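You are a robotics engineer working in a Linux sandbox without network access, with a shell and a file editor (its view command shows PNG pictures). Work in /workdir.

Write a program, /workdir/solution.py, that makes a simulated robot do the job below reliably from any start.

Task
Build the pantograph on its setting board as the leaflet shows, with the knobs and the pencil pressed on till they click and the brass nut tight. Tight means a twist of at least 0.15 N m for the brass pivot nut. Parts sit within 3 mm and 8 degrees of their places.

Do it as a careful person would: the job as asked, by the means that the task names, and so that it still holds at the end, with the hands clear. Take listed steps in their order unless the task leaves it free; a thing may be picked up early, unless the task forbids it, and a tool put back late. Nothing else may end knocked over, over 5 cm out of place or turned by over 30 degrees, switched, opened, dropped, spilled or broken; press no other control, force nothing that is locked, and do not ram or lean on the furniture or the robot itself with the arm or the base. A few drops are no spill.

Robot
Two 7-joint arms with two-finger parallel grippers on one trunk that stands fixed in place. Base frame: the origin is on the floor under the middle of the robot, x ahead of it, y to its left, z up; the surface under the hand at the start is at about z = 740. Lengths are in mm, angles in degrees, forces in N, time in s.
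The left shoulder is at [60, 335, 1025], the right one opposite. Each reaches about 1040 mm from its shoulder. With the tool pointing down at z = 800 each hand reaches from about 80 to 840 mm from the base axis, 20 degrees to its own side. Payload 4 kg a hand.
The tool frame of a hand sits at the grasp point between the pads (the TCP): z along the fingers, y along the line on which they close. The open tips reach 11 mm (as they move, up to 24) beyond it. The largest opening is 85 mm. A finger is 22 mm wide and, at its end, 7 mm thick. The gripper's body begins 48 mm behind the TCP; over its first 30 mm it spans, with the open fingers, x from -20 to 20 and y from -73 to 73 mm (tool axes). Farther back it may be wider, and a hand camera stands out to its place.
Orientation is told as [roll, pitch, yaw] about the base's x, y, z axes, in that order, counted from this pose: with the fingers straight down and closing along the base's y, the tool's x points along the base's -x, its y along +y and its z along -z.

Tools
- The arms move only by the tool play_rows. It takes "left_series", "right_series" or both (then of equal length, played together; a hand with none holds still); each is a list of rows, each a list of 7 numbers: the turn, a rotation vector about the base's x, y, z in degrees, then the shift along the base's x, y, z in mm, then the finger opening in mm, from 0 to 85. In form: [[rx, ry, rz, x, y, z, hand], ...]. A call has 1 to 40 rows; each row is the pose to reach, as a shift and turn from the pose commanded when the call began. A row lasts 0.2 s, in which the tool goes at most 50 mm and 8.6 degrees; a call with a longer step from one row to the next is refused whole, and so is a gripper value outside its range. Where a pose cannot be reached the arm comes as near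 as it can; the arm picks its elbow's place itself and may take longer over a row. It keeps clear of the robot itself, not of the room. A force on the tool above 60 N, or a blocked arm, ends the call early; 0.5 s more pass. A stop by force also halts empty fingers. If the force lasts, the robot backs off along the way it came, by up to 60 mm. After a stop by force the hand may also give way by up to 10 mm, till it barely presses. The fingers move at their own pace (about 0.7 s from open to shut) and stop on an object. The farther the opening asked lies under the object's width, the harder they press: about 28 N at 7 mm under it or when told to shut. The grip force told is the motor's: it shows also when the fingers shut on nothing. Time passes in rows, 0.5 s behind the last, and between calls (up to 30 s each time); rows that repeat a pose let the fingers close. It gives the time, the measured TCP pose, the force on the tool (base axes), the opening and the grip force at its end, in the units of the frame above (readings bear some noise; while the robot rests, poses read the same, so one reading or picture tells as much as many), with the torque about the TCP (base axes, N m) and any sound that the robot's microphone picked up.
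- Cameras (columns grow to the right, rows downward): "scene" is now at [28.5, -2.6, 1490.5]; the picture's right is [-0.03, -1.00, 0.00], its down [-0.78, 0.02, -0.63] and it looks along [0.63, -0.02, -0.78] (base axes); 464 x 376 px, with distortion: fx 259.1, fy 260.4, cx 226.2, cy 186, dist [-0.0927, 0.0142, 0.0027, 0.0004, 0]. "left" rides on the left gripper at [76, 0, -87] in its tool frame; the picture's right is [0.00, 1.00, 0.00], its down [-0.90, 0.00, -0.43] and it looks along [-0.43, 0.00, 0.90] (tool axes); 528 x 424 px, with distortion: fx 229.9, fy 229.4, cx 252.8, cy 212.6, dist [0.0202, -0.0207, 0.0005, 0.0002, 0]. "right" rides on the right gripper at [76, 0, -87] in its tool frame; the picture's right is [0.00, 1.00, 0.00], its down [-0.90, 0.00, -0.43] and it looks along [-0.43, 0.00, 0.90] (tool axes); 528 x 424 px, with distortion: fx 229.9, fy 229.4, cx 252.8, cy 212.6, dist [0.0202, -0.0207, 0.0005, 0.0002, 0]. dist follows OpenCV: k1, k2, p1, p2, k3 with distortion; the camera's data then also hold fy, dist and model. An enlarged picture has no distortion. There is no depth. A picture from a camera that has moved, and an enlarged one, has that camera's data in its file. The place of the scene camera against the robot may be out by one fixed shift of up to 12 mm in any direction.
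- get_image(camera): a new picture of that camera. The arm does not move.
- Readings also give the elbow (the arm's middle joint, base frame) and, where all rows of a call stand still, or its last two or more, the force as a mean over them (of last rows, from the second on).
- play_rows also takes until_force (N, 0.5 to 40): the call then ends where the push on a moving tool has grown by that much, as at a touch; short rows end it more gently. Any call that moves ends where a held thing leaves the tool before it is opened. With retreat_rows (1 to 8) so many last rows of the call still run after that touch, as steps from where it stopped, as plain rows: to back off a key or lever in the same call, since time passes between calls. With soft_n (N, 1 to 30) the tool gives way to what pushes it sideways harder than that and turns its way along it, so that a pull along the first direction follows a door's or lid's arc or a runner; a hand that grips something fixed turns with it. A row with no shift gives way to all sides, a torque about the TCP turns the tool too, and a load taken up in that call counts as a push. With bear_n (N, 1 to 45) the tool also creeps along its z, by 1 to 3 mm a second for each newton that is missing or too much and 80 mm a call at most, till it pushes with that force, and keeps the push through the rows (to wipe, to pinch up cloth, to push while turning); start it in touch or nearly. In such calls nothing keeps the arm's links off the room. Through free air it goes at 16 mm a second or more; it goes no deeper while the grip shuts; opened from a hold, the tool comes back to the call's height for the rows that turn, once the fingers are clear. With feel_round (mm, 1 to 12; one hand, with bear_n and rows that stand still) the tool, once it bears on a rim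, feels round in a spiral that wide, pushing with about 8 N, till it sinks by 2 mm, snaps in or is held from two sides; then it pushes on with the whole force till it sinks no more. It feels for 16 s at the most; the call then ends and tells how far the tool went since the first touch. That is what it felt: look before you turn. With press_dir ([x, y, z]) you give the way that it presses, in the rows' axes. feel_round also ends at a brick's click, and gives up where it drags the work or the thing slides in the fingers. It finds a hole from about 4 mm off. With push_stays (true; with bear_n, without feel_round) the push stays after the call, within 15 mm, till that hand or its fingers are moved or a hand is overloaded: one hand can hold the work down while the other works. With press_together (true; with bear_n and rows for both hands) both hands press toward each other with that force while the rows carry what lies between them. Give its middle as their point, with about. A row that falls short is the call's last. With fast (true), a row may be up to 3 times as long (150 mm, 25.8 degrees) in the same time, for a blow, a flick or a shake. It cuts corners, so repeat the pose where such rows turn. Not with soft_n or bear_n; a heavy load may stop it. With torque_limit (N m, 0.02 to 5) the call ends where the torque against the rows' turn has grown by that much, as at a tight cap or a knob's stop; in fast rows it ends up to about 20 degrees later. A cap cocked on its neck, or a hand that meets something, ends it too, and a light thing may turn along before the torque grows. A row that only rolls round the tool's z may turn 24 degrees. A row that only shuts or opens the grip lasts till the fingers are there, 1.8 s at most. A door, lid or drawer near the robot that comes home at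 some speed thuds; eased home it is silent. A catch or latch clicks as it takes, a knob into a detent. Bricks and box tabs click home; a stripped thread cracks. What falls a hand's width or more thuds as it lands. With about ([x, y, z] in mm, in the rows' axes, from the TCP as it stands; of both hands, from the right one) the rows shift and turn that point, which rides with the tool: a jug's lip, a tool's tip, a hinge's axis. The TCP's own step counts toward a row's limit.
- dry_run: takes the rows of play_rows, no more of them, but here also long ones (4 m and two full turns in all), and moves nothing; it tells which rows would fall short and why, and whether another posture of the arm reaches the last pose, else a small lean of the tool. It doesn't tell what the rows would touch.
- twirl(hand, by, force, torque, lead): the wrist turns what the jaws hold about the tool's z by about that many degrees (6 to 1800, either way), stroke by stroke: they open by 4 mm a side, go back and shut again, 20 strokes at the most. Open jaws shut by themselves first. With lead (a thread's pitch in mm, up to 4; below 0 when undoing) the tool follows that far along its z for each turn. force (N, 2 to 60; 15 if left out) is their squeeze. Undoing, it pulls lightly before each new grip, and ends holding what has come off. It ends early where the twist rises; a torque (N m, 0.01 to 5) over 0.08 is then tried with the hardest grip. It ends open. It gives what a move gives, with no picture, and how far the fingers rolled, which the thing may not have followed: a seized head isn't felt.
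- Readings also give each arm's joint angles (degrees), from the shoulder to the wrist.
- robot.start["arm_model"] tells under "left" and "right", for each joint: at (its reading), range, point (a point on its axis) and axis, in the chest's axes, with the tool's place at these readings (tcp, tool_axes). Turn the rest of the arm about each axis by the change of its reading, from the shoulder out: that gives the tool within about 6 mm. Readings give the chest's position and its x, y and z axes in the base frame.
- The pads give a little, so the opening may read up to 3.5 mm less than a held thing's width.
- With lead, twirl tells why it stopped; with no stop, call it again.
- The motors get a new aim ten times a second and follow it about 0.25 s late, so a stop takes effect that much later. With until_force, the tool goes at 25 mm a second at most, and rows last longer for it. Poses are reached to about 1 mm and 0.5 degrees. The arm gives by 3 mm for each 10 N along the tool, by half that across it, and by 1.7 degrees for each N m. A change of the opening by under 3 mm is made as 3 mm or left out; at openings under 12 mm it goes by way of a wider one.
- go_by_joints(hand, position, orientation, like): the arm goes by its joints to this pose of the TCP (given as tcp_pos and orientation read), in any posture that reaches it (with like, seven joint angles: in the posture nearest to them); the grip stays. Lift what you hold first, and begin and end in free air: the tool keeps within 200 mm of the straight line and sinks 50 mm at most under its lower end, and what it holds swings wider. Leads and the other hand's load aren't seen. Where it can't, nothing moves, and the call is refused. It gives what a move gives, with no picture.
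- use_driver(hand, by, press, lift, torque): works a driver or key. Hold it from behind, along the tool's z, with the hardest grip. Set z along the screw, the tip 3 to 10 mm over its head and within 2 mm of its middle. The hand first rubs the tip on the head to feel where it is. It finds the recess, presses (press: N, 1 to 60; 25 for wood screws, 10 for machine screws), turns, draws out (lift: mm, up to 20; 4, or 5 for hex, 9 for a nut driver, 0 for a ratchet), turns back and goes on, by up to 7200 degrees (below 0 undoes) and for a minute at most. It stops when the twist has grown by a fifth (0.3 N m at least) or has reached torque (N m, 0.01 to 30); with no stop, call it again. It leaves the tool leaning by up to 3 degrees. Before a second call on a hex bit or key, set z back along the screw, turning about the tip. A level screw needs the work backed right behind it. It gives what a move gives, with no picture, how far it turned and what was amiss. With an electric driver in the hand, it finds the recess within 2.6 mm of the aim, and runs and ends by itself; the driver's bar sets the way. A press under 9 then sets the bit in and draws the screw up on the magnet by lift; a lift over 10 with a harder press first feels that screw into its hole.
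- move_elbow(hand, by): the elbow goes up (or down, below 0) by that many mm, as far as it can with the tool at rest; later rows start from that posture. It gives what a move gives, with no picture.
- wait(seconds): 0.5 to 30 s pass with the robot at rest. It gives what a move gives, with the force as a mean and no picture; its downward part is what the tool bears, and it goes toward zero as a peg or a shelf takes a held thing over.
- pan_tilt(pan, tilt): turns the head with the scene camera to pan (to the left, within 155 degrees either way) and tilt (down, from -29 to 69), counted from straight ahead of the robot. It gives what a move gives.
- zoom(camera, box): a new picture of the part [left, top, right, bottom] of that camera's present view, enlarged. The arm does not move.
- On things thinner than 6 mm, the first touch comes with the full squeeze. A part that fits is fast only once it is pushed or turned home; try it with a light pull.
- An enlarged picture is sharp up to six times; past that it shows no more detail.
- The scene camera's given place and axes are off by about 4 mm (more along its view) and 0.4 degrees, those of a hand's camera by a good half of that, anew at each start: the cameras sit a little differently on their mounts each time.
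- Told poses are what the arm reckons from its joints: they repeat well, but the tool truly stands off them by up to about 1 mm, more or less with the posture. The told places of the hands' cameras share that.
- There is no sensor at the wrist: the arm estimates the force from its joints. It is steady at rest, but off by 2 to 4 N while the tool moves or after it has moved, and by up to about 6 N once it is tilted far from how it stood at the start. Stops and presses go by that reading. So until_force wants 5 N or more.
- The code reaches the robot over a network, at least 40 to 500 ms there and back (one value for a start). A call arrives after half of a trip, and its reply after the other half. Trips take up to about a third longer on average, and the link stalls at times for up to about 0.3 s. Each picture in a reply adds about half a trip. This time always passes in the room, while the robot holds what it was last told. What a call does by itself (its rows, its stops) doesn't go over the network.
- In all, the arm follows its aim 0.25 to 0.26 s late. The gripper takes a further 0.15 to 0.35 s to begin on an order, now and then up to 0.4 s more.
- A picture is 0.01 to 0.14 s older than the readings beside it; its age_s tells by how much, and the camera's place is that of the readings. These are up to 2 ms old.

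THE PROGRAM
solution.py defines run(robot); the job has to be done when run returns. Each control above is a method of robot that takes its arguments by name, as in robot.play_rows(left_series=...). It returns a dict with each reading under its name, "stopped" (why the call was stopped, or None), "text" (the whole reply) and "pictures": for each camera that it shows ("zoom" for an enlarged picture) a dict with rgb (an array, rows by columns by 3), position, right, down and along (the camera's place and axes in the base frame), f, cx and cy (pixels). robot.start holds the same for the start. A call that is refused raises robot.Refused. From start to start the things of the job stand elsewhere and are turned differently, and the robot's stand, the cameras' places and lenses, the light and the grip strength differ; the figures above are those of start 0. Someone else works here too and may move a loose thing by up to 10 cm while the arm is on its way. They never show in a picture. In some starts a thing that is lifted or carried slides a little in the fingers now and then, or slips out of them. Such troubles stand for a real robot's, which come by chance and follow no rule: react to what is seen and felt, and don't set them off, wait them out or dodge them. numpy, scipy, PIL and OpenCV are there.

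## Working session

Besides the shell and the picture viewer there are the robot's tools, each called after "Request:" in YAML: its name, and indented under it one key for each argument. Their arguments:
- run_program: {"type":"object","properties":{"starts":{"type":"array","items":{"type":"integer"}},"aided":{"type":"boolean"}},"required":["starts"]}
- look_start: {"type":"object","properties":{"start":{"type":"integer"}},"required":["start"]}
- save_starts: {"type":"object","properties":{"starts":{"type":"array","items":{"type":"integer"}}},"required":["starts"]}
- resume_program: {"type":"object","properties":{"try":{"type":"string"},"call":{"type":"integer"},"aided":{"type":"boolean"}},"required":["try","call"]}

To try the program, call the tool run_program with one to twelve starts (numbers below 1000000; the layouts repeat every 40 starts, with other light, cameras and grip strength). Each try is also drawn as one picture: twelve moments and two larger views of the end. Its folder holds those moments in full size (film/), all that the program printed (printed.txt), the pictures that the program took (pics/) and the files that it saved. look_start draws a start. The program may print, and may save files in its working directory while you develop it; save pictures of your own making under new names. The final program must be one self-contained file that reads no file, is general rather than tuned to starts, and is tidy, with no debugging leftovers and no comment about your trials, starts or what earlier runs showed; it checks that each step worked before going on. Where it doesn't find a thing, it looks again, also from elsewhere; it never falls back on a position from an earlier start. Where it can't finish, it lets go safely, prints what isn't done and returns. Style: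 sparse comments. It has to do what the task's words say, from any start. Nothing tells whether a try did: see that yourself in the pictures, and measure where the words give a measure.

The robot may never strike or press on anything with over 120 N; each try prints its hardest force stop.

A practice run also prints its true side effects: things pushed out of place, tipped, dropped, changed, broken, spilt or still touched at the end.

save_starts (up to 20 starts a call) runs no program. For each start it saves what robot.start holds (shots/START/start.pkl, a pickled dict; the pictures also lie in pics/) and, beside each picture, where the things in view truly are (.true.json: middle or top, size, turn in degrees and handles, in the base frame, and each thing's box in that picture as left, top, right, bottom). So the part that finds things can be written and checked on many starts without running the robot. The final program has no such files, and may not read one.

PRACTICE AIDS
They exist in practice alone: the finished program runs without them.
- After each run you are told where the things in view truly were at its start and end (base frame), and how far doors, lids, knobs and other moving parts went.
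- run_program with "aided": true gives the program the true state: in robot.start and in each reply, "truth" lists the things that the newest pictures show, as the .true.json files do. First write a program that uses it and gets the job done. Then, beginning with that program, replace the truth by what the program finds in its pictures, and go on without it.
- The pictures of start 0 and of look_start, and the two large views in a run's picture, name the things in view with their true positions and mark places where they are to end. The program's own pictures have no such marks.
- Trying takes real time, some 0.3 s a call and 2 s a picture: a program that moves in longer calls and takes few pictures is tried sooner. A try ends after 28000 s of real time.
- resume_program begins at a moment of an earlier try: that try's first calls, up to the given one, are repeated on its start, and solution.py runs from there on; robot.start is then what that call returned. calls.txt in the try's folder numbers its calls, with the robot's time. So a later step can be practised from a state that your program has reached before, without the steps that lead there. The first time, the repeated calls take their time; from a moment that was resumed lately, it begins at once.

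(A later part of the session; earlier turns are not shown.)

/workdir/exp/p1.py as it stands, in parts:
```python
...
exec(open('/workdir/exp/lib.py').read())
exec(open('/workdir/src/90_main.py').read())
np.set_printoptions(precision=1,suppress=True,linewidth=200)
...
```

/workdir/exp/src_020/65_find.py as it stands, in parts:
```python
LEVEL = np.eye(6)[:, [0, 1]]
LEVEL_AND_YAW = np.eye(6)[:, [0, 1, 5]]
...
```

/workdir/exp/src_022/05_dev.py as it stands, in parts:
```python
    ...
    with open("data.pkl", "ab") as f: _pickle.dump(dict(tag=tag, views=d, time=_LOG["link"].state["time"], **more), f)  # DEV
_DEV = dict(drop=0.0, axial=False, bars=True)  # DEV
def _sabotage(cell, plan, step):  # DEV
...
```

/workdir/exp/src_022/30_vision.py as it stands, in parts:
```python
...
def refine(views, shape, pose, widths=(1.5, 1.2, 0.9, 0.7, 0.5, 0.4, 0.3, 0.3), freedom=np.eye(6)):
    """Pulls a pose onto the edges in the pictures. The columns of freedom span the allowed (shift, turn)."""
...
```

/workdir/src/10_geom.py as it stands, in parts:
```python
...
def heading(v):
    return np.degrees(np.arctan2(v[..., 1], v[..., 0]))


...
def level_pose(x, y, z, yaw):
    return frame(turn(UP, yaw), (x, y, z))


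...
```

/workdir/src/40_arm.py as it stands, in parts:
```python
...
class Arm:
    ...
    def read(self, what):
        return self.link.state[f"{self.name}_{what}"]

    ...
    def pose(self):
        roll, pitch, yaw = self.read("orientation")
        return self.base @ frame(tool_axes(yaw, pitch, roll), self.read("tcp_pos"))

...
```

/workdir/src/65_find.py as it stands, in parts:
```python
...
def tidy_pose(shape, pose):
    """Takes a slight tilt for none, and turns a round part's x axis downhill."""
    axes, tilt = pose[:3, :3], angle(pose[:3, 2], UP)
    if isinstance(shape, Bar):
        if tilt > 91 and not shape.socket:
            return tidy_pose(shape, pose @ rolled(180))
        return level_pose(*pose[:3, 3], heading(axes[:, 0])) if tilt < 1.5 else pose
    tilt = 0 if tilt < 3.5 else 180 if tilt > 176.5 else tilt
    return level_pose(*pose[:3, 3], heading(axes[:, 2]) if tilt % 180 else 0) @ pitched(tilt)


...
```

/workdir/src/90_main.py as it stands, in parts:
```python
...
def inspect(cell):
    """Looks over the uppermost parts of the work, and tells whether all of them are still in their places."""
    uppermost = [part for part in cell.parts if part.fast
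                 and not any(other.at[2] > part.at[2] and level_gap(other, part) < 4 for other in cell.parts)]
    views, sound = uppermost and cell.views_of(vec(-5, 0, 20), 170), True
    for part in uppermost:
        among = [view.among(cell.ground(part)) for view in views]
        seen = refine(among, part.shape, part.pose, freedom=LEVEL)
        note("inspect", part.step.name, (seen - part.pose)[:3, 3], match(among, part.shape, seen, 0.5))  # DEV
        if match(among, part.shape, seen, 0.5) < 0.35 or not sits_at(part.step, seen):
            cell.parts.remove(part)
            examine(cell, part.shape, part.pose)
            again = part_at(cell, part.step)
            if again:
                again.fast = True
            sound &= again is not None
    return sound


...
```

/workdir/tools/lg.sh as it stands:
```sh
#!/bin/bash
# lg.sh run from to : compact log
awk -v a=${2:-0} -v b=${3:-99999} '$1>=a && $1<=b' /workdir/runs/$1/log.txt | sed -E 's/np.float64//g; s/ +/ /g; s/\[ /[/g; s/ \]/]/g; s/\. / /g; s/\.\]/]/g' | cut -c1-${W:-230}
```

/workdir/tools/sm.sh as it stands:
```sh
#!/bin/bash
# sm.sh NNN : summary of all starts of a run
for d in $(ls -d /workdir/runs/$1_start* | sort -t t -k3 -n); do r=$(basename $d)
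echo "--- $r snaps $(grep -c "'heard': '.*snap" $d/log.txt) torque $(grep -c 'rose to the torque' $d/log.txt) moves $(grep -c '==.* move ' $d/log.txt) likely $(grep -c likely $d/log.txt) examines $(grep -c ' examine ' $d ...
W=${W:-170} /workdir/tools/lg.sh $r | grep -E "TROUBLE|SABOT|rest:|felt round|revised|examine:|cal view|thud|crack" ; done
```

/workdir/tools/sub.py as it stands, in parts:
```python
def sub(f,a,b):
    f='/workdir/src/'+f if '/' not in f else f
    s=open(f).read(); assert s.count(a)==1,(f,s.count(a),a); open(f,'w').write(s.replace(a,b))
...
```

```bash
cd /workdir && python3 - <<'EOF'
exec(open('tools/sub.py').read())
sub('65_find.py','''        return level_pose(*pose[:3, 3], heading(axes[:, 0])) if tilt < 1.5 else pose
''','''        return level_pose(*pose[:3, 3], heading(axes[:, 0])) if tilt < 0.8 else pose
''')
sub('90_main.py','''seen = refine(among, part.shape, part.pose, freedom=LEVEL)''','''seen = refine(among, part.shape, part.pose, freedom=LEVEL_AND_YAW)''')
sub('05_dev.py','''drop=0.0, axial=False, bars=True''','''drop=0.3, axial=False, bars=False, seed=5''')
EOF
tools/build.sh dev; python3 tools/names.py | grep -v "unused local"; cp -r src exp/src_025
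```

```text
2096 solution.py
undefined []
unused ['_']
unused methods []
long [1139, 1153, 1214, 1291, 1499, 1540]
```

Request:
run_program:
  starts: [41,44,45,46,48,50,53,54,58,60]
  aided: true

```text
start 41: the program ran to its end; ended at 884 s after 452 calls; force stops 0; side effects: none; picture: runs/025_start41/film.png
truly, at the start (base frame, mm): white glide middle [832.0, 422.0, 751.0], turned -89.0 degrees; white glide middle [488.0, 155.0, 776.0], turned -86.0 degrees; red tracer middle [520.0, 320.0, 776.0], turned 180.0 degrees; white glide middle [710.0, 415.0, 781.0], turned -90.0 degrees; plain long bar middle [620.0, 265.0, 764.0], turned -180.0 degrees; short bar middle [620.0, 330.0, 764.0], turned -180.0 degrees; pencil bar middle [620.0, -185.0, 770.0], turned -180.0 degrees; short bar middle [620.0, -250.0, 764.0], turned -180.0 degrees; pivot knob middle [507.0, -300.0, 759.0], turned 38.0 degrees; pivot knob middle [726.0, -376.0, 759.0], turned -43.0 degrees; pivot knob middle [647.0, -373.0, 759.0], turned 120.0 degrees; pivot knob middle [765.0, -364.0, 759.0], turned -152.0 degrees; brass pivot nut middle [785.0, -316.0, 750.0], turned 117.0 degrees; collared pencil middle [745.0, -260.0, 801.0], turned -90.0 degrees; pantograph parts board middle [620.0, 40.0, 774.0], turned -90.0 degrees; setting board middle [645.0, 40.0, 776.0], turned -90.0 degrees
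truly, at the end (base frame, mm): white glide middle [661.0, -29.0, 783.0], turned 146.0 degrees; white glide middle [660.0, 111.0, 783.0], turned -86.0 degrees; red tracer middle [576.0, 41.0, 783.0], turned 149.0 degrees; plain long bar middle [660.0, 111.0, 788.0], turned 141.0 degrees; short bar middle [619.0, 6.0, 788.0], turned 141.0 degrees; pencil bar middle [661.0, -29.0, 802.0], turned -140.0 degrees; short bar middle [618.0, 76.0, 796.0], turned -140.0 degrees; pivot knob middle [660.0, 111.0, 807.0], turned 8.0 degrees; pivot knob middle [745.0, 41.0, 807.0], turned -43.0 degrees; pivot knob middle [661.0, -29.0, 807.0], turned 150.0 degrees; pivot knob middle [576.0, 41.0, 807.0], turned 167.0 degrees; brass pivot nut middle [575.0, 180.0, 799.0], turned 166.0 degrees; collared pencil middle [577.0, -100.0, 806.0], turned -91.0 degrees

start 44: the program ran to its end; ended at 1117 s after 490 calls; force stops 0; side effects: none; picture: runs/025_start44/film.png
truly, at the start (base frame, mm): white glide middle [591.0, 416.0, 751.0], turned 177.0 degrees; white glide middle [783.0, 330.0, 751.0], turned -72.0 degrees; red tracer middle [468.0, 256.0, 776.0], turned -3.0 degrees; white glide middle [549.0, 387.0, 751.0], turned 174.0 degrees; plain long bar middle [570.0, 165.0, 764.0], turned -180.0 degrees; short bar middle [570.0, 230.0, 764.0], turned -180.0 degrees; pencil bar middle [570.0, -285.0, 770.0], turned -180.0 degrees; short bar middle [570.0, -350.0, 764.0], turned -180.0 degrees; pivot knob middle [695.0, -490.0, 747.0], turned -153.0 degrees; pivot knob middle [404.0, -328.0, 747.0], turned 53.0 degrees; pivot knob middle [470.0, -403.0, 759.0], turned -114.0 degrees; pivot knob middle [737.0, -470.0, 747.0], turned -20.0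 degrees; brass pivot nut middle [580.0, -494.0, 747.0], turned -108.0 degrees; collared pencil middle [695.0, -360.0, 801.0], turned -90.0 degrees; setting board middle [595.0, -60.0, 776.0], turned -90.0 degrees; pantograph parts board middle [570.0, -60.0, 774.0], turned -90.0 degrees
truly, at the end (base frame, mm): white glide middle [696.0, -59.0, 783.0], turned 51.0 degrees; white glide middle [611.0, -129.0, 783.0], turned -62.0 degrees; red tracer middle [526.0, -59.0, 783.0], turned -52.0 degrees; white glide middle [611.0, 11.0, 783.0], turned -169.0 degrees; plain long bar middle [611.0, 11.0, 788.0], turned 141.0 degrees; short bar middle [568.0, -94.0, 788.0], turned 140.0 degrees; pencil bar middle [611.0, -128.0, 802.0], turned -141.0 degrees; short bar middle [568.0, -24.0, 796.0], turned -141.0 degrees; pivot knob middle [526.0, -59.0, 807.0], turned -21.0 degrees; pivot knob middle [611.0, -129.0, 807.0], turned 118.0 degrees; pivot knob middle [696.0, -59.0, 807.0], turned -83.0 degrees; pivot knob middle [611.0, 11.0, 807.0], turned 22.0 degrees; brass pivot nut middle [525.0, 80.0, 799.0], turned -61.0 degrees; collared pencil middle [526.0, -198.0, 806.0], turned -128.0 degrees

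start 45: the program ran to its end; ended at 803 s after 379 calls; force stops 0; side effects: none; picture: runs/025_start45/film.png
truly, at the start (base frame, mm): white glide middle [446.0, 325.0, 776.0], turned 111.0 degrees; white glide middle [469.0, 215.0, 776.0], turned -4.0 degrees; red tracer middle [705.0, 372.0, 764.0], turned -61.0 degrees; white glide middle [420.0, 371.0, 764.0], turned 131.0 degrees; plain long bar middle [570.0, 165.0, 764.0], turned -180.0 degrees; short bar middle [570.0, 230.0, 764.0], turned -180.0 degrees; pencil bar middle [570.0, -285.0, 770.0], turned -180.0 degrees; short bar middle [570.0, -350.0, 764.0], turned -180.0 degrees; pivot knob middle [402.0, -395.0, 747.0], turned 63.0 degrees; pivot knob middle [465.0, -318.0, 759.0], turned 177.0 degrees; pivot knob middle [442.0, -355.0, 759.0], turned 91.0 degrees; pivot knob middle [700.0, -415.0, 759.0], turned -151.0 degrees; brass pivot nut middle [419.0, -452.0, 759.0], turned -175.0 degrees; collared pencil middle [695.0, -360.0, 801.0], turned -90.0 degrees; setting board middle [595.0, -60.0, 776.0], turned -90.0 degrees; pantograph parts board middle [570.0, -60.0, 774.0], turned -90.0 degrees
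truly, at the end (base frame, mm): white glide middle [611.0, 11.0, 783.0], turned 79.0 degrees; white glide middle [696.0, -59.0, 783.0], turned 41.0 degrees; red tracer middle [526.0, -59.0, 783.0], turned -99.0 degrees; white glide middle [611.0, -129.0, 783.0], turned -51.0 degrees; plain long bar middle [612.0, 11.0, 788.0], turned 141.0 degrees; short bar middle [569.0, -94.0, 788.0], turned 141.0 degrees; pencil bar middle [612.0, -129.0, 802.0], turned -140.0 degrees; short bar middle [569.0, -24.0, 796.0], turned -141.0 degrees; pivot knob middle [526.0, -59.0, 807.0], turned 109.0 degrees; pivot knob middle [611.0, -129.0, 807.0], turned -100.0 degrees; pivot knob middle [696.0, -59.0, 807.0], turned 178.0 degrees; brass pivot nut middle [526.0, 80.0, 799.0], turned -140.0 degrees; collared pencil middle [527.0, -200.0, 806.0], turned -60.0 degrees

start 46: the program ran to its end; ended at 1064 s after 573 calls; force stops 0; side effects: none; picture: runs/025_start46/film.png
truly, at the start (base frame, mm): white glide middle [575.0, 372.0, 764.0], turned -16.0 degrees; white glide middle [493.0, 248.0, 776.0], turned -30.0 degrees; red tracer middle [473.0, 331.0, 776.0], turned 9.0 degrees; white glide middle [728.0, 416.0, 751.0], turned 180.0 degrees; plain long bar middle [620.0, 165.0, 764.0], turned -180.0 degrees; short bar middle [620.0, 230.0, 764.0], turned -180.0 degrees; pencil bar middle [620.0, -285.0, 770.0], turned -180.0 degrees; short bar middle [620.0, -350.0, 764.0], turned -180.0 degrees; pivot knob middle [490.0, -344.0, 759.0], turned 179.0 degrees; pivot knob middle [468.0, -294.0, 759.0], turned 107.0 degrees; pivot knob middle [659.0, -518.0, 747.0], turned 166.0 degrees; pivot knob middle [616.0, -435.0, 759.0], turned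 -110.0 degrees; brass pivot nut middle [557.0, -393.0, 759.0], turned -37.0 degrees; collared pencil middle [745.0, -360.0, 801.0], turned -90.0 degrees; setting board middle [645.0, -60.0, 776.0], turned -90.0 degrees; pantograph parts board middle [620.0, -60.0, 774.0], turned -90.0 degrees
truly, at the end (base frame, mm): white glide middle [660.0, 11.0, 783.0], turned -45.0 degrees; white glide middle [746.0, -59.0, 783.0], turned -60.0 degrees; red tracer middle [576.0, -59.0, 783.0], turned -21.0 degrees; white glide middle [661.0, -129.0, 783.0], turned 26.0 degrees; plain long bar middle [661.0, 11.0, 788.0], turned 141.0 degrees; short bar middle [618.0, -24.0, 796.0], turned -141.0 degrees; pencil bar middle [661.0, -128.0, 802.0], turned -141.0 degrees; short bar middle [619.0, -94.0, 788.0], turned 141.0 degrees; pivot knob middle [660.0, 11.0, 807.0], turned -135.0 degrees; pivot knob middle [661.0, -129.0, 807.0], turned 153.0 degrees; pivot knob middle [576.0, -59.0, 807.0], turned 154.0 degrees; pivot knob middle [746.0, -59.0, 807.0], turned -35.0 degrees; brass pivot nut middle [576.0, 81.0, 799.0], turned -19.0 degrees; collared pencil middle [576.0, -198.0, 806.0], turned -27.0 degrees

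start 48: the program ran to its end; ended at 789 s after 450 calls; force stops 0; side effects: pg tracer on the floor; picture: runs/025_start48/film.png
truly, at the start (base frame, mm): white glide middle [672.0, 354.0, 776.0], turned 142.0 degrees; white glide middle [502.0, 81.0, 764.0], turned -96.0 degrees; red tracer middle [554.0, 260.0, 776.0], turned -81.0 degrees; white glide middle [738.0, 372.0, 764.0], turned -57.0 degrees; plain long bar middle [670.0, 165.0, 764.0], turned -180.0 degrees; short bar middle [670.0, 230.0, 764.0], turned -180.0 degrees; pencil bar middle [670.0, -285.0, 770.0], turned -180.0 degrees; short bar middle [670.0, -350.0, 764.0], turned -180.0 degrees; pivot knob middle [788.0, -457.0, 759.0], turned -21.0 degrees; pivot knob middle [554.0, -477.0, 759.0], turned 132.0 degrees; pivot knob middle [576.0, -394.0, 759.0], turned 117.0 degrees; pivot knob middle [476.0, -451.0, 747.0], turned 13.0 degrees; brass pivot nut middle [535.0, -194.0, 759.0], turned 71.0 degrees; collared pencil middle [795.0, -360.0, 801.0], turned -90.0 degrees; pantograph parts board middle [670.0, -60.0, 774.0], turned -90.0 degrees; setting board middle [695.0, -60.0, 776.0], turned -90.0 degrees
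truly, at the end (base frame, mm): white glide middle [710.0, -130.0, 783.0], turned 142.0 degrees; white glide middle [795.0, -60.0, 783.0], turned -141.0 degrees; red tracer middle [198.0, 350.0, 11.0], turned 112.0 degrees; white glide middle [710.0, 10.0, 783.0], turned -87.0 degrees; plain long bar middle [670.0, 165.0, 764.0], turned -180.0 degrees; short bar middle [670.0, 230.0, 764.0], turned -180.0 degrees; pencil bar middle [670.0, -285.0, 770.0], turned -180.0 degrees; short bar middle [670.0, -350.0, 764.0], turned -180.0 degrees; pivot knob middle [554.0, -477.0, 759.0], turned 132.0 degrees; pivot knob middle [576.0, -394.0, 759.0], turned 117.0 degrees; pivot knob middle [476.0, -451.0, 747.0], turned 13.0 degrees; brass pivot nut middle [535.0, -194.0, 759.0], turned 71.0 degrees
Stopped: no red tracer was found.
Not done: the red tracer in the tracer hole; the plain long bar; the lower short bar; the upper short bar; the pencil bar; the knob on the apex pin; the knob on the left pin; the knob on the right pin; the knob on the tracer pin; the brass nut; the pencil.

start 50: the program ran to its end; ended at 906 s after 465 calls; force stops 0; side effects: none; picture: runs/025_start50/film.png
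truly, at the start (base frame, mm): white glide middle [635.0, 371.0, 764.0], turned 60.0 degrees; white glide middle [591.0, 340.0, 780.0], turned 101.0 degrees; red tracer middle [777.0, 307.0, 751.0], turned 84.0 degrees; white glide middle [442.0, 340.0, 776.0], turned -129.0 degrees; plain long bar middle [570.0, 165.0, 764.0], turned -180.0 degrees; short bar middle [570.0, 230.0, 764.0], turned -180.0 degrees; pencil bar middle [570.0, -285.0, 770.0], turned -180.0 degrees; short bar middle [570.0, -350.0, 764.0], turned -180.0 degrees; pivot knob middle [591.0, -429.0, 759.0], turned 158.0 degrees; pivot knob middle [433.0, -495.0, 749.0], turned 177.0 degrees; pivot knob middle [577.0, -471.0, 759.0], turned -174.0 degrees; pivot knob middle [707.0, -428.0, 759.0], turned -155.0 degrees; brass pivot nut middle [453.0, -383.0, 759.0], turned 146.0 degrees; collared pencil middle [695.0, -360.0, 801.0], turned -90.0 degrees; setting board middle [595.0, -60.0, 776.0], turned -90.0 degrees; pantograph parts board middle [570.0, -60.0, 774.0], turned -90.0 degrees
truly, at the end (base frame, mm): white glide middle [696.0, -59.0, 783.0], turned 60.0 degrees; white glide middle [611.0, -129.0, 783.0], turned 28.0 degrees; red tracer middle [526.0, -59.0, 783.0], turned -169.0 degrees; white glide middle [611.0, 11.0, 783.0], turned -167.0 degrees; plain long bar middle [611.0, 11.0, 788.0], turned 141.0 degrees; short bar middle [569.0, -94.0, 788.0], turned 140.0 degrees; pencil bar middle [612.0, -129.0, 802.0], turned -140.0 degrees; short bar middle [569.0, -23.0, 796.0], turned -141.0 degrees; pivot knob middle [696.0, -59.0, 807.0], turned -172.0 degrees; pivot knob middle [526.0, -59.0, 807.0], turned 6.0 degrees; pivot knob middle [611.0, 11.0, 807.0], turned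 -83.0 degrees; pivot knob middle [611.0, -129.0, 807.0], turned 175.0 degrees; brass pivot nut middle [526.0, 81.0, 799.0], turned 134.0 degrees; collared pencil middle [527.0, -199.0, 806.0], turned -60.0 degrees

start 53: the program ran to its end; ended at 1042 s after 444 calls; force stops 0; side effects: none; picture: runs/025_start53/film.png
truly, at the start (base frame, mm): white glide middle [503.0, 390.0, 776.0], turned 61.0 degrees; white glide middle [496.0, 140.0, 776.0], turned -126.0 degrees; red tracer middle [604.0, 423.0, 764.0], turned 64.0 degrees; white glide middle [690.0, 403.0, 776.0], turned -15.0 degrees; plain long bar middle [620.0, 215.0, 764.0], turned -180.0 degrees; short bar middle [620.0, 280.0, 764.0], turned -180.0 degrees; pencil bar middle [620.0, -235.0, 770.0], turned -180.0 degrees; short bar middle [620.0, -300.0, 764.0], turned -180.0 degrees; pivot knob middle [491.0, -382.0, 759.0], turned -116.0 degrees; pivot knob middle [453.0, -350.0, 747.0], turned -137.0 degrees; pivot knob middle [747.0, -441.0, 749.0], turned 178.0 degrees; pivot knob middle [451.0, -423.0, 749.0], turned 103.0 degrees; brass pivot nut middle [453.0, -131.0, 750.0], turned -173.0 degrees; collared pencil middle [745.0, -310.0, 801.0], turned -90.0 degrees; setting board middle [645.0, -10.0, 776.0], turned -90.0 degrees; pantograph parts board middle [620.0, -10.0, 774.0], turned -90.0 degrees
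truly, at the end (base frame, mm): white glide middle [660.0, 60.0, 783.0], turned 79.0 degrees; white glide middle [745.0, -9.0, 783.0], turned -160.0 degrees; red tracer middle [575.0, -10.0, 783.0], turned 19.0 degrees; white glide middle [660.0, -79.0, 783.0], turned -60.0 degrees; plain long bar middle [660.0, 60.0, 788.0], turned 141.0 degrees; short bar middle [618.0, 26.0, 796.0], turned -141.0 degrees; pencil bar middle [661.0, -79.0, 802.0], turned -140.0 degrees; short bar middle [618.0, -45.0, 788.0], turned 141.0 degrees; pivot knob middle [745.0, -9.0, 807.0], turned -11.0 degrees; pivot knob middle [660.0, 60.0, 807.0], turned 28.0 degrees; pivot knob middle [660.0, -79.0, 807.0], turned -24.0 degrees; pivot knob middle [575.0, -10.0, 807.0], turned 18.0 degrees; brass pivot nut middle [574.0, 130.0, 799.0], turned 157.0 degrees; collared pencil middle [576.0, -149.0, 806.0], turned -62.0 degrees

start 54: the program ran to its end; ended at 898 s after 452 calls; force stops 1, the hardest at 60 N; side effects: none; picture: runs/025_start54/film.png
truly, at the start (base frame, mm): white glide middle [733.0, 358.0, 764.0], turned 69.0 degrees; white glide middle [692.0, 311.0, 776.0], turned 127.0 degrees; red tracer middle [432.0, 80.0, 776.0], turned -56.0 degrees; white glide middle [447.0, 240.0, 776.0], turned 122.0 degrees; plain long bar middle [570.0, 165.0, 764.0], turned -180.0 degrees; short bar middle [570.0, 230.0, 764.0], turned -180.0 degrees; pencil bar middle [570.0, -285.0, 770.0], turned -180.0 degrees; short bar middle [570.0, -350.0, 764.0], turned -180.0 degrees; pivot knob middle [558.0, -441.0, 759.0], turned -113.0 degrees; pivot knob middle [692.0, -473.0, 759.0], turned 78.0 degrees; pivot knob middle [518.0, -431.0,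 759.0], turned 130.0 degrees; pivot knob middle [435.0, -406.0, 759.0], turned -69.0 degrees; brass pivot nut middle [450.0, -329.0, 759.0], turned 120.0 degrees; collared pencil middle [695.0, -360.0, 801.0], turned -90.0 degrees; pantograph parts board middle [570.0, -60.0, 774.0], turned -90.0 degrees; setting board middle [595.0, -60.0, 776.0], turned -90.0 degrees
truly, at the end (base frame, mm): white glide middle [611.0, -129.0, 783.0], turned 24.0 degrees; white glide middle [695.0, -59.0, 783.0], turned 116.0 degrees; red tracer middle [526.0, -59.0, 783.0], turned 124.0 degrees; white glide middle [610.0, 11.0, 783.0], turned 82.0 degrees; plain long bar middle [611.0, 11.0, 788.0], turned 140.0 degrees; short bar middle [568.0, -24.0, 796.0], turned -141.0 degrees; pencil bar middle [611.0, -129.0, 802.0], turned -140.0 degrees; short bar middle [568.0, -94.0, 788.0], turned 140.0 degrees; pivot knob middle [695.0, -59.0, 807.0], turned -69.0 degrees; pivot knob middle [526.0, -59.0, 807.0], turned 147.0 degrees; pivot knob middle [611.0, -129.0, 807.0], turned -112.0 degrees; pivot knob middle [610.0, 11.0, 807.0], turned -24.0 degrees; brass pivot nut middle [525.0, 80.0, 799.0], turned 128.0 degrees; collared pencil middle [527.0, -199.0, 806.0], turned -42.0 degrees

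start 58: the program ran to its end; ended at 947 s after 481 calls; force stops 0; side effects: none; picture: runs/025_start58/film.png
truly, at the start (base frame, mm): white glide middle [407.0, 30.0, 753.0], turned -152.0 degrees; white glide middle [519.0, 373.0, 764.0], turned -77.0 degrees; red tracer middle [420.0, 154.0, 776.0], turned 10.0 degrees; white glide middle [468.0, 231.0, 776.0], turned 113.0 degrees; plain long bar middle [570.0, 165.0, 764.0], turned -180.0 degrees; short bar middle [570.0, 230.0, 764.0], turned -180.0 degrees; pencil bar middle [570.0, -285.0, 770.0], turned -180.0 degrees; short bar middle [570.0, -350.0, 764.0], turned -180.0 degrees; pivot knob middle [468.0, -357.0, 759.0], turned -54.0 degrees; pivot knob middle [556.0, -439.0, 759.0], turned -7.0 degrees; pivot knob middle [587.0, -490.0, 749.0], turned -3.0 degrees; pivot knob middle [598.0, -449.0, 759.0], turned 12.0 degrees; brass pivot nut middle [467.0, -471.0, 759.0], turned 8.0 degrees; collared pencil middle [695.0, -360.0, 801.0], turned -90.0 degrees; pantograph parts board middle [570.0, -60.0, 774.0], turned -90.0 degrees; setting board middle [595.0, -60.0, 776.0], turned -90.0 degrees
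truly, at the end (base frame, mm): white glide middle [611.0, -129.0, 783.0], turned 116.0 degrees; white glide middle [696.0, -59.0, 783.0], turned -44.0 degrees; red tracer middle [526.0, -59.0, 783.0], turned -20.0 degrees; white glide middle [611.0, 11.0, 783.0], turned 81.0 degrees; plain long bar middle [612.0, 11.0, 788.0], turned 140.0 degrees; short bar middle [569.0, -94.0, 788.0], turned 141.0 degrees; pencil bar middle [611.0, -129.0, 802.0], turned -141.0 degrees; short bar middle [569.0, -24.0, 796.0], turned -141.0 degrees; pivot knob middle [696.0, -59.0, 807.0], turned -23.0 degrees; pivot knob middle [611.0, -129.0, 807.0], turned 38.0 degrees; pivot knob middle [526.0, -59.0, 807.0], turned 148.0 degrees; pivot knob middle [611.0, 11.0, 807.0], turned 56.0 degrees; brass pivot nut middle [526.0, 81.0, 799.0], turned 54.0 degrees; collared pencil middle [526.0, -198.0, 806.0], turned 50.0 degrees

start 60: the program ran to its end; ended at 902 s after 414 calls; force stops 0; side effects: none; picture: runs/025_start60/film.png
truly, at the start (base frame, mm): white glide middle [456.0, 399.0, 776.0], turned 31.0 degrees; white glide middle [420.0, 258.0, 776.0], turned -90.0 degrees; red tracer middle [426.0, 137.0, 776.0], turned 163.0 degrees; white glide middle [439.0, 345.0, 776.0], turned 122.0 degrees; plain long bar middle [570.0, 215.0, 764.0], turned -180.0 degrees; short bar middle [570.0, 280.0, 764.0], turned -180.0 degrees; pencil bar middle [570.0, -235.0, 770.0], turned -180.0 degrees; short bar middle [570.0, -300.0, 764.0], turned -180.0 degrees; pivot knob middle [673.0, -374.0, 759.0], turned -102.0 degrees; pivot knob middle [450.0, -291.0, 759.0], turned 162.0 degrees; pivot knob middle [665.0, -440.0, 747.0], turned -21.0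 degrees; pivot knob middle [402.0, -432.0, 747.0], turned -26.0 degrees; brass pivot nut middle [450.0, -368.0, 759.0], turned 83.0 degrees; collared pencil middle [695.0, -310.0, 801.0], turned -90.0 degrees; pantograph parts board middle [570.0, -10.0, 774.0], turned -90.0 degrees; setting board middle [595.0, -10.0, 776.0], turned -90.0 degrees
truly, at the end (base frame, mm): white glide middle [696.0, -9.0, 783.0], turned 61.0 degrees; white glide middle [611.0, -79.0, 783.0], turned 135.0 degrees; red tracer middle [526.0, -9.0, 783.0], turned 148.0 degrees; white glide middle [611.0, 61.0, 783.0], turned 91.0 degrees; plain long bar middle [611.0, 61.0, 788.0], turned 141.0 degrees; short bar middle [569.0, -44.0, 788.0], turned 140.0 degrees; pencil bar middle [611.0, -78.0, 802.0], turned -141.0 degrees; short bar middle [569.0, 26.0, 796.0], turned -141.0 degrees; pivot knob middle [696.0, -9.0, 807.0], turned -91.0 degrees; pivot knob middle [611.0, 61.0, 807.0], turned -170.0 degrees; pivot knob middle [526.0, -9.0, 807.0], turned 115.0 degrees; pivot knob middle [611.0, -79.0, 807.0], turned -2.0 degrees; brass pivot nut middle [526.0, 131.0, 799.0], turned 145.0 degrees; collared pencil middle [526.0, -148.0, 806.0], turned 116.0 degrees
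```

```bash
cd /workdir && W=130 tools/sm.sh 025 | grep -v "TROUBLE sabotage" | cut -c1-140; echo; W=170 tools/lg.sh 025_start54 | grep -B14 -A12 -E "force on the tool|60 N|overload" | cut -c1-190 | head -60
```

```text
--- 025_start41 snaps 5 torque 2 moves 4 likely 13 examines 20 
 395.3 #245 SABOTAGE the knob on the apex pin [106.13 -217.39 125.41] [-0.2 29.8 -142.82]
 396.6 #246 > play_rows {'heard': 'thud'}
--- 025_start44 snaps 5 torque 2 moves 2 likely 14 examines 25 
 338.7 #163 SABOTAGE the red tracer in the tracer hole [-70.06 -0.07 57.91] [0.2 0 134.71]
 445.3 #226 SABOTAGE the pencil bar [-22.78 -134.13 89.85] [0 -10 -153.76]
 538.4 #282 SABOTAGE the knob on the left pin [66.21 -115.57 138.15] [0.2 15.1 -152.36]
 540.1 #283 > play_rows {'heard': 'thud'}
 604.6 #323 SABOTAGE the knob on the right pin [14.48 -71.9 83.85] [0.1 -14.9 -120.16]
 692.5 #371 SABOTAGE the brass nut [-24.66 -326.73 86.55] [-0.2 0.1 115.54]
 967.7 #417 SABOTAGE the pencil [43.29 -246.69 144.95] [-0.2 -0.2 -170.06]
--- 025_start45 snaps 5 torque 2 moves 0 likely 13 examines 17 
 31.9 #14 cal view: the right arm does not reach there
 216.8 #117 SABOTAGE the white glide in the left hole [12.4 73.26 91.02] [-0.2 0.2 134.96]
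 379.7 #225 SABOTAGE the knob on the apex pin [-23.69 -139.05 87.54] [-0.1 0 -158.22]
--- 025_start46 snaps 5 torque 2 moves 6 likely 14 examines 28 
 243.4 #153 SABOTAGE the white glide in the right hole [-11.67 91.04 107.21] [19.8 31.7 179.41]
 438.0 #277 SABOTAGE the pencil bar [-61.02 -200.03 90.27] [-0.2 -10.1 -171.96]
 548.9 #350 SABOTAGE the knob on the left pin [-88.09 -93.19 78.87] [-0.2 -0.2 -151.36]
 938.5 #494 SABOTAGE the pencil [0.42 -213.57 146.67] [0.1 15.1 -154.66]
1001.1 #534 TROUBLE the right arm was stopped: stopped in row 5 (right hand): the held thing left the tool; the commanded pose is 
--- 025_start48 snaps 0 torque 0 moves 0 likely 13 examines 24 Stopped: no red tracer was found. Not done: the red tracer in the tracer hole
 272.7 #146 SABOTAGE the red tracer in the tracer hole [-93.75 106.33 90.38] [-0.2 0.2 144.85]
 275.6 #148 > play_rows {'heard': 'thud'}
 345.8 #189 TROUBLE no red tracer was found
 399.7 #221 TROUBLE no red tracer was found
 455.4 #254 TROUBLE no red tracer was found
 511.2 #286 TROUBLE no red tracer was found
 566.5 #319 TROUBLE no red tracer was found
 620.9 #351 TROUBLE no red tracer was found
 675.4 #384 TROUBLE no red tracer was found
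 727.3 #416 TROUBLE no red tracer was found
 784.5 #449 TROUBLE no red tracer was found
--- 025_start50 snaps 5 torque 2 moves 2 likely 15 examines 25 
 207.9 #119 SABOTAGE the white glide in the left hole [15.02 70.07 57.83] [0 0 135.05]
 230.4 #137 TROUBLE the white glide has moved
 432.6 #267 TROUBLE the knob has moved
 617.7 #395 SABOTAGE the brass nut [-133.84 -268.5 87] [0 -0.3 -174.66]
--- 025_start53 snaps 5 torque 2 moves 3 likely 13 examines 21 
 316.0 #160 SABOTAGE the plain long bar [-41.33 180.11 88.02] [0.2 0 166.72]
 407.1 #211 SABOTAGE the upper short bar [-27.44 34.99 74.32] [0.2 0.1 -140.78]
 982.6 #414 SABOTAGE the pencil [-70.25 -139.84 144.1] [0.1 -0.1 -149.85]
--- 025_start54 snaps 5 torque 2 moves 2 likely 13 examines 20 
 247.8 #147 SABOTAGE the red tracer in the tracer hole [-150.59 119.7 89.77] [0.1 0.1 135.06]
 340.9 #200 SABOTAGE the plain long bar [-9.86 89.54 88.37] [-0.1 -0.1 140.46]
 370.8 #220 SABOTAGE the lower short bar [-27.44 72.83 79.17] [0.1 -0.1 153.46]
 583.8 #365 SABOTAGE the knob on the tracer pin [-27.36 -95.55 79.93] [-0.1 0.1 -152.72]
--- 025_start58 snaps 5 torque 2 moves 3 likely 14 examines 23 
 384.2 #227 SABOTAGE the pencil bar [-14.85 -110.68 89.94] [0.2 -9.7 -147.11]
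 484.1 #299 SABOTAGE the knob on the left pin [8.24 -172.58 78.84] [0.1 -0.2 -158.71]
 846.2 #424 SABOTAGE the pencil [-51.46 -157.97 144.54] [0 -0.1 -153.31]
--- 025_start60 snaps 5 torque 2 moves 1 likely 13 examines 17 
 464.3 #266 SABOTAGE the knob on the right pin [-2.69 -94.83 80.64] [0.1 0.2 -152.19]
 795.0 #356 SABOTAGE the pencil [43.02 -246.92 145.54] [0.1 -0.2 -160.19]

 459.4 #282 == the pencil bar mount right price 4.79 part [-24.94 -225.23 -7.63] 0.0 pick [0 -10 179.99] place [0 -10 -140.48] to [14.85 -70 24] 0.0 w 20.0 [33 33] [-28.8
 468.4 #285 glance [0.37 0.1 0] [0 0 -0] score 0.81
 473.1 #288 closed 20.0 22.4 [0.17 0.09 -0.29] [-0.4 -2.4 2.1]
 476.1 #290 in hand [0.11 -0.02 0.36] -0.11 score 0.67 0.67 width 20.0
 480.7 #293 felt [0.61 -0.12 -0.04] [-0.7 -0.7 3.7] [-0.23 -0.05 -0.2]
 483.9 #297 glance [0.1 -0.24 0.43] [0.11 0.04 -0.02] score 0.76
 483.9 #297 == the knob on the apex pin mount right price 7.51 part [-37.11 -381.11 -12.6] 0.0 pick [0 0 165] place [0 0 -150] to [99.7 0 35] 0.0 w 18.0 [31 31] [0 0 20.4
 487.5 #299 glance [0.06 -0.21 0] [0 0 0] score 0.89
 491.7 #302 closed 17.6 23.1 [-0.03 0.38 -0.27] [0.1 -1.8 -1.3]
 495.9 #304 in hand [-0.03 0.3 -0.2] 0.46 score 0.75 0.75 width 17.6
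 495.9 #304 mark [0.47 -0.83 0] 0.71
 500.6 #307 felt [0.03 0.4 1.7] [-1.4 -0.9 3] [0.21 0.04 -0.13]
 503.8 #311 glance [-0.09 0.18 0.39] [0.31 -0.46 -0] score 0.87
 509.4 #315 > play_rows stopped in row 5 (right hand): touch 
 511.6 #316 > play_rows stopped in row 8 (right hand): the force on the tool passed its limit at 60 N (the readings are from after the stop) {'heard': 'snap', 'stops so f
 511.6 #316 pressed 15 [0 10 -150] [-0.03 -0.42 0.2] [0.8 -0.8 -0.3]
 513.0 #317 > play_rows {'stops so far': '1, the hardest at 60 N'}
 513.0 #317 == the knob on the left pin mount right price 6.03 part [-159.89 -346.27 -13] 0.0 pick [0 0 180] place [0 0 -135] to [14.85 70 35] 0.0 w 18.0 [31 31] [0 0 21.
 516.5 #318 > play_rows {'stops so far': '1, the hardest at 60 N'}
 516.5 #319 glance [-0.5 -0.07 0] [0 0 0] score 0.84
 517.9 #320 > play_rows {'stops so far': '1, the hardest at 60 N'}
 519.1 #321 > play_rows {'stops so far': '1, the hardest at 60 N'}
 520.6 #322 > play_rows {'stops so far': '1, the hardest at 60 N'}
 520.6 #322 closed 18.0 23.0 [0.42 0.05 0.22] [-0.1 -1.4 0.4]
 524.6 #323 > play_rows {'stops so far': '1, the hardest at 60 N'}
 524.6 #324 in hand [0.14 -0.02 0.15] 0.64 score 0.7 0.7 width 18.0
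 524.6 #324 mark [-0.37 -0.38 0] 0.67
 525.9 #325 > play_rows {'stops so far': '1, the hardest at 60 N'}
 526.9 #326 > play_rows {'stops so far': '1, the hardest at 60 N'}
 528.5 #327 > play_rows {'stops so far': '1, the hardest at 60 N'}
 528.5 #327 felt [0.23 -0.06 1.36] [-0.9 -1.1 4.1] [-0.11 -0.03 -0.32]
 529.4 #328 > play_rows {'stops so far': '1, the hardest at 60 N'}
 530.6 #329 > play_rows {'stops so far': '1, the hardest at 60 N'}
 531.8 #330 > play_rows {'stops so far': '1, the hardest at 60 N'}
 531.8 #331 glance [0.32 0.01 0.28] [0.27 0.07 0] score 0.8
 533.0 #332 > play_rows {'stops so far': '1, the hardest at 60 N'}
 534.4 #333 > play_rows {'stops so far': '1, the hardest at 60 N'}
 535.4 #334 > play_rows {'stops so far': '1, the hardest at 60 N'}
 537.2 #335 > play_rows stopped in row 5 (right hand): touch {'stops so far': '1, the hardest at 60 N'}
 539.4 #336 > play_rows {'stops so far': '1, the hardest at 60 N'}
 539.4 #336 pressed 15 [0 0 -135] [0.36 0.74 0.49] [-3.5 -3.2 16]
 541.6 #337 > play_rows {'heard': 'snap', 'stops so far': '1, the hardest at 60 N'}
 541.6 #337 pressed 20 [0 0 -135] [0.86 1.44 -0.51] [-4.4 -4.2 20]
 542.9 #338 > play_rows {'stops so far': '1, the hardest at 60 N'}
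 542.9 #338 == the knob on the right pin mount right price 6.21 part [-77.11 -371.11 -12.6] 0.0 pick [0 0 90] place [0 0 -150] to [14.85 -70 35] 0.0 w 18.0 [31 31] [0 0 2
 547.7 #339 > play_rows {'stops so far': '1, the hardest at 60 N'}
 547.7 #340 glance [-0.15 0.19 0] [0 0 0] score 0.89
 549.1 #341 > play_rows {'stops so far': '1, the hardest at 60 N'}
 550.4 #342 > play_rows {'stops so far': '1, the hardest at 60 N'}
 551.6 #343 > play_rows {'stops so far': '1, the hardest at 60 N'}
 551.6 #343 closed 17.6 22.8 [-0.31 -0.1 -0.17] [0.2 -1.7 -0.5]
 556.4 #344 > play_rows {'stops so far': '1, the hardest at 60 N'}
 556.4 #345 in hand [0.11 0.29 0.1] 0.49 score 0.75 0.75 width 17.6
 556.4 #345 mark [0.04 -0.43 0] 0.71
 557.7 #346 > play_rows {'stops so far': '1, the hardest at 60 N'}
 558.7 #347 > play_rows {'stops so far': '1, the hardest at 60 N'}
 560.3 #348 > play_rows {'stops so far': '1, the hardest at 60 N'}
 560.3 #348 felt [0.26 0.61 1.4] [-0.2 -1.7 4.1] [-0.18 -0.09 -0.02]
 561.1 #349 > play_rows {'stops so far': '1, the hardest at 60 N'}
 562.3 #350 > play_rows {'stops so far': '1, the hardest at 60 N'}
```

```bash
cd /workdir && ls && cat src/05_dev.py && wc -l src/*.py && cat tools/build.sh
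```

```text
__pycache__
exp
pics
runs
shots
solution.py
src
start0
tools
view
import pickle as _pickle  # DEV
import numpy as _np  # DEV
_np.set_printoptions(precision=2, suppress=True, linewidth=220)  # DEV
_LOG = {"link": None}  # DEV
def note(*a):  # DEV
    t = _LOG["link"].state["time"] if _LOG["link"] else 0  # DEV
    a = [round(float(x), 2) if isinstance(x, (float, _np.floating)) else x for x in a]  # DEV
    with open("log.txt", "a") as f: print(f"{t:6.1f} #{_LOG.get('n', 0)}", *a, file=f)  # DEV
def keep(tag, views, **more):  # DEV
    d = [dict(rgb=v.rgb, focal=v.focal, centre=v.centre, eye=v.eye, axes=v.axes, told=v.told, tool=getattr(v, "tool", None), opening=getattr(v, "opening", None)) for v in views]  # DEV
    with open("data.pkl", "ab") as f: _pickle.dump(dict(tag=tag, views=d, time=_LOG["link"].state["time"], **more), f)  # DEV
_DEV = dict(drop=0.3, axial=False, bars=False, seed=5)  # DEV
def _sabotage(cell, plan, step):  # DEV
    rng = _DEV.setdefault("rng", _np.random.default_rng(int(abs(cell.link.robot.start["left_tcp_pos"][0]) * 10 + abs(cell.link.robot.start["right_tcp_pos"][1]) * 1000) + _DEV.get("seed", 0)))  # DEV
    bar = _DEV["bars"] and isinstance(step.shape, Bar)  # DEV
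    if _DEV.get(step.name, 0) > bar * (step.shape is PENCIL_BAR) or not bar and rng.random() >= _DEV["drop"] * (2 if step.shape is PENCIL else 1): return  # DEV
    _DEV[step.name] = _DEV.get(step.name, 0) + 1; arm = plan.arm  # DEV
    way = cell.way(arm, shifted(plan.place, (step.travel + 18) * UP))  # DEV
    if arm.predict(way) is None: return  # DEV
    poses = sum((arm.between(a, b, 28) for a, b in zip([arm.pose] + way, way)), [])  # DEV
    k = int(rng.integers(min(3, len(poses) - 1), len(poses)))  # DEV
    arm.move(*[w for w in way if any(abs(w - p).max() < 1e-3 for p in poses[:k])], poses[k])  # DEV
    if bar and rng.random() < 0.75:  # DEV
        up = shifted(arm.pose, 25 * UP); tilted = up @ rolled(rng.choice([-1, 1]) * rng.uniform(50, 80))  # DEV
        if arm.predict([up, tilted]) is not None and cell.ground().over(apply(tilted, SKIN_OF_HAND), 10).min() > 5: arm.move(up, tilted)  # DEV
    note("SABOTAGE", step.name, arm.pose[:3, 3], tool_angles(arm.pose)); arm.fingers(arm.width + 30); arm.stay(3); arm.fingers(0)  # DEV
    raise Trouble("sabotage")  # DEV
    27 src/05_dev.py
    95 src/10_geom.py
   136 src/20_shapes.py
   174 src/30_vision.py
   311 src/40_arm.py
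    87 src/50_board.py
   145 src/55_world.py
   152 src/60_cell.py
   260 src/65_find.py
   211 src/70_plan.py
   285 src/80_handle.py
   213 src/90_main.py
  2096 total
#!/bin/bash
# build.sh [dev|final] [extra file replacing the main module]
cd /workdir
if [ -n "$2" ]; then files="$(ls src/[0-8]*.py) $2"; else files="$(ls src/[0-9]*.py)"; fi
if [ "$1" = final ]; then cat $files | grep -v '# DEV$' > solution.py; else cat $files > solution.py; fi
python3 -m py_compile solution.py && wc -l solution.py
```

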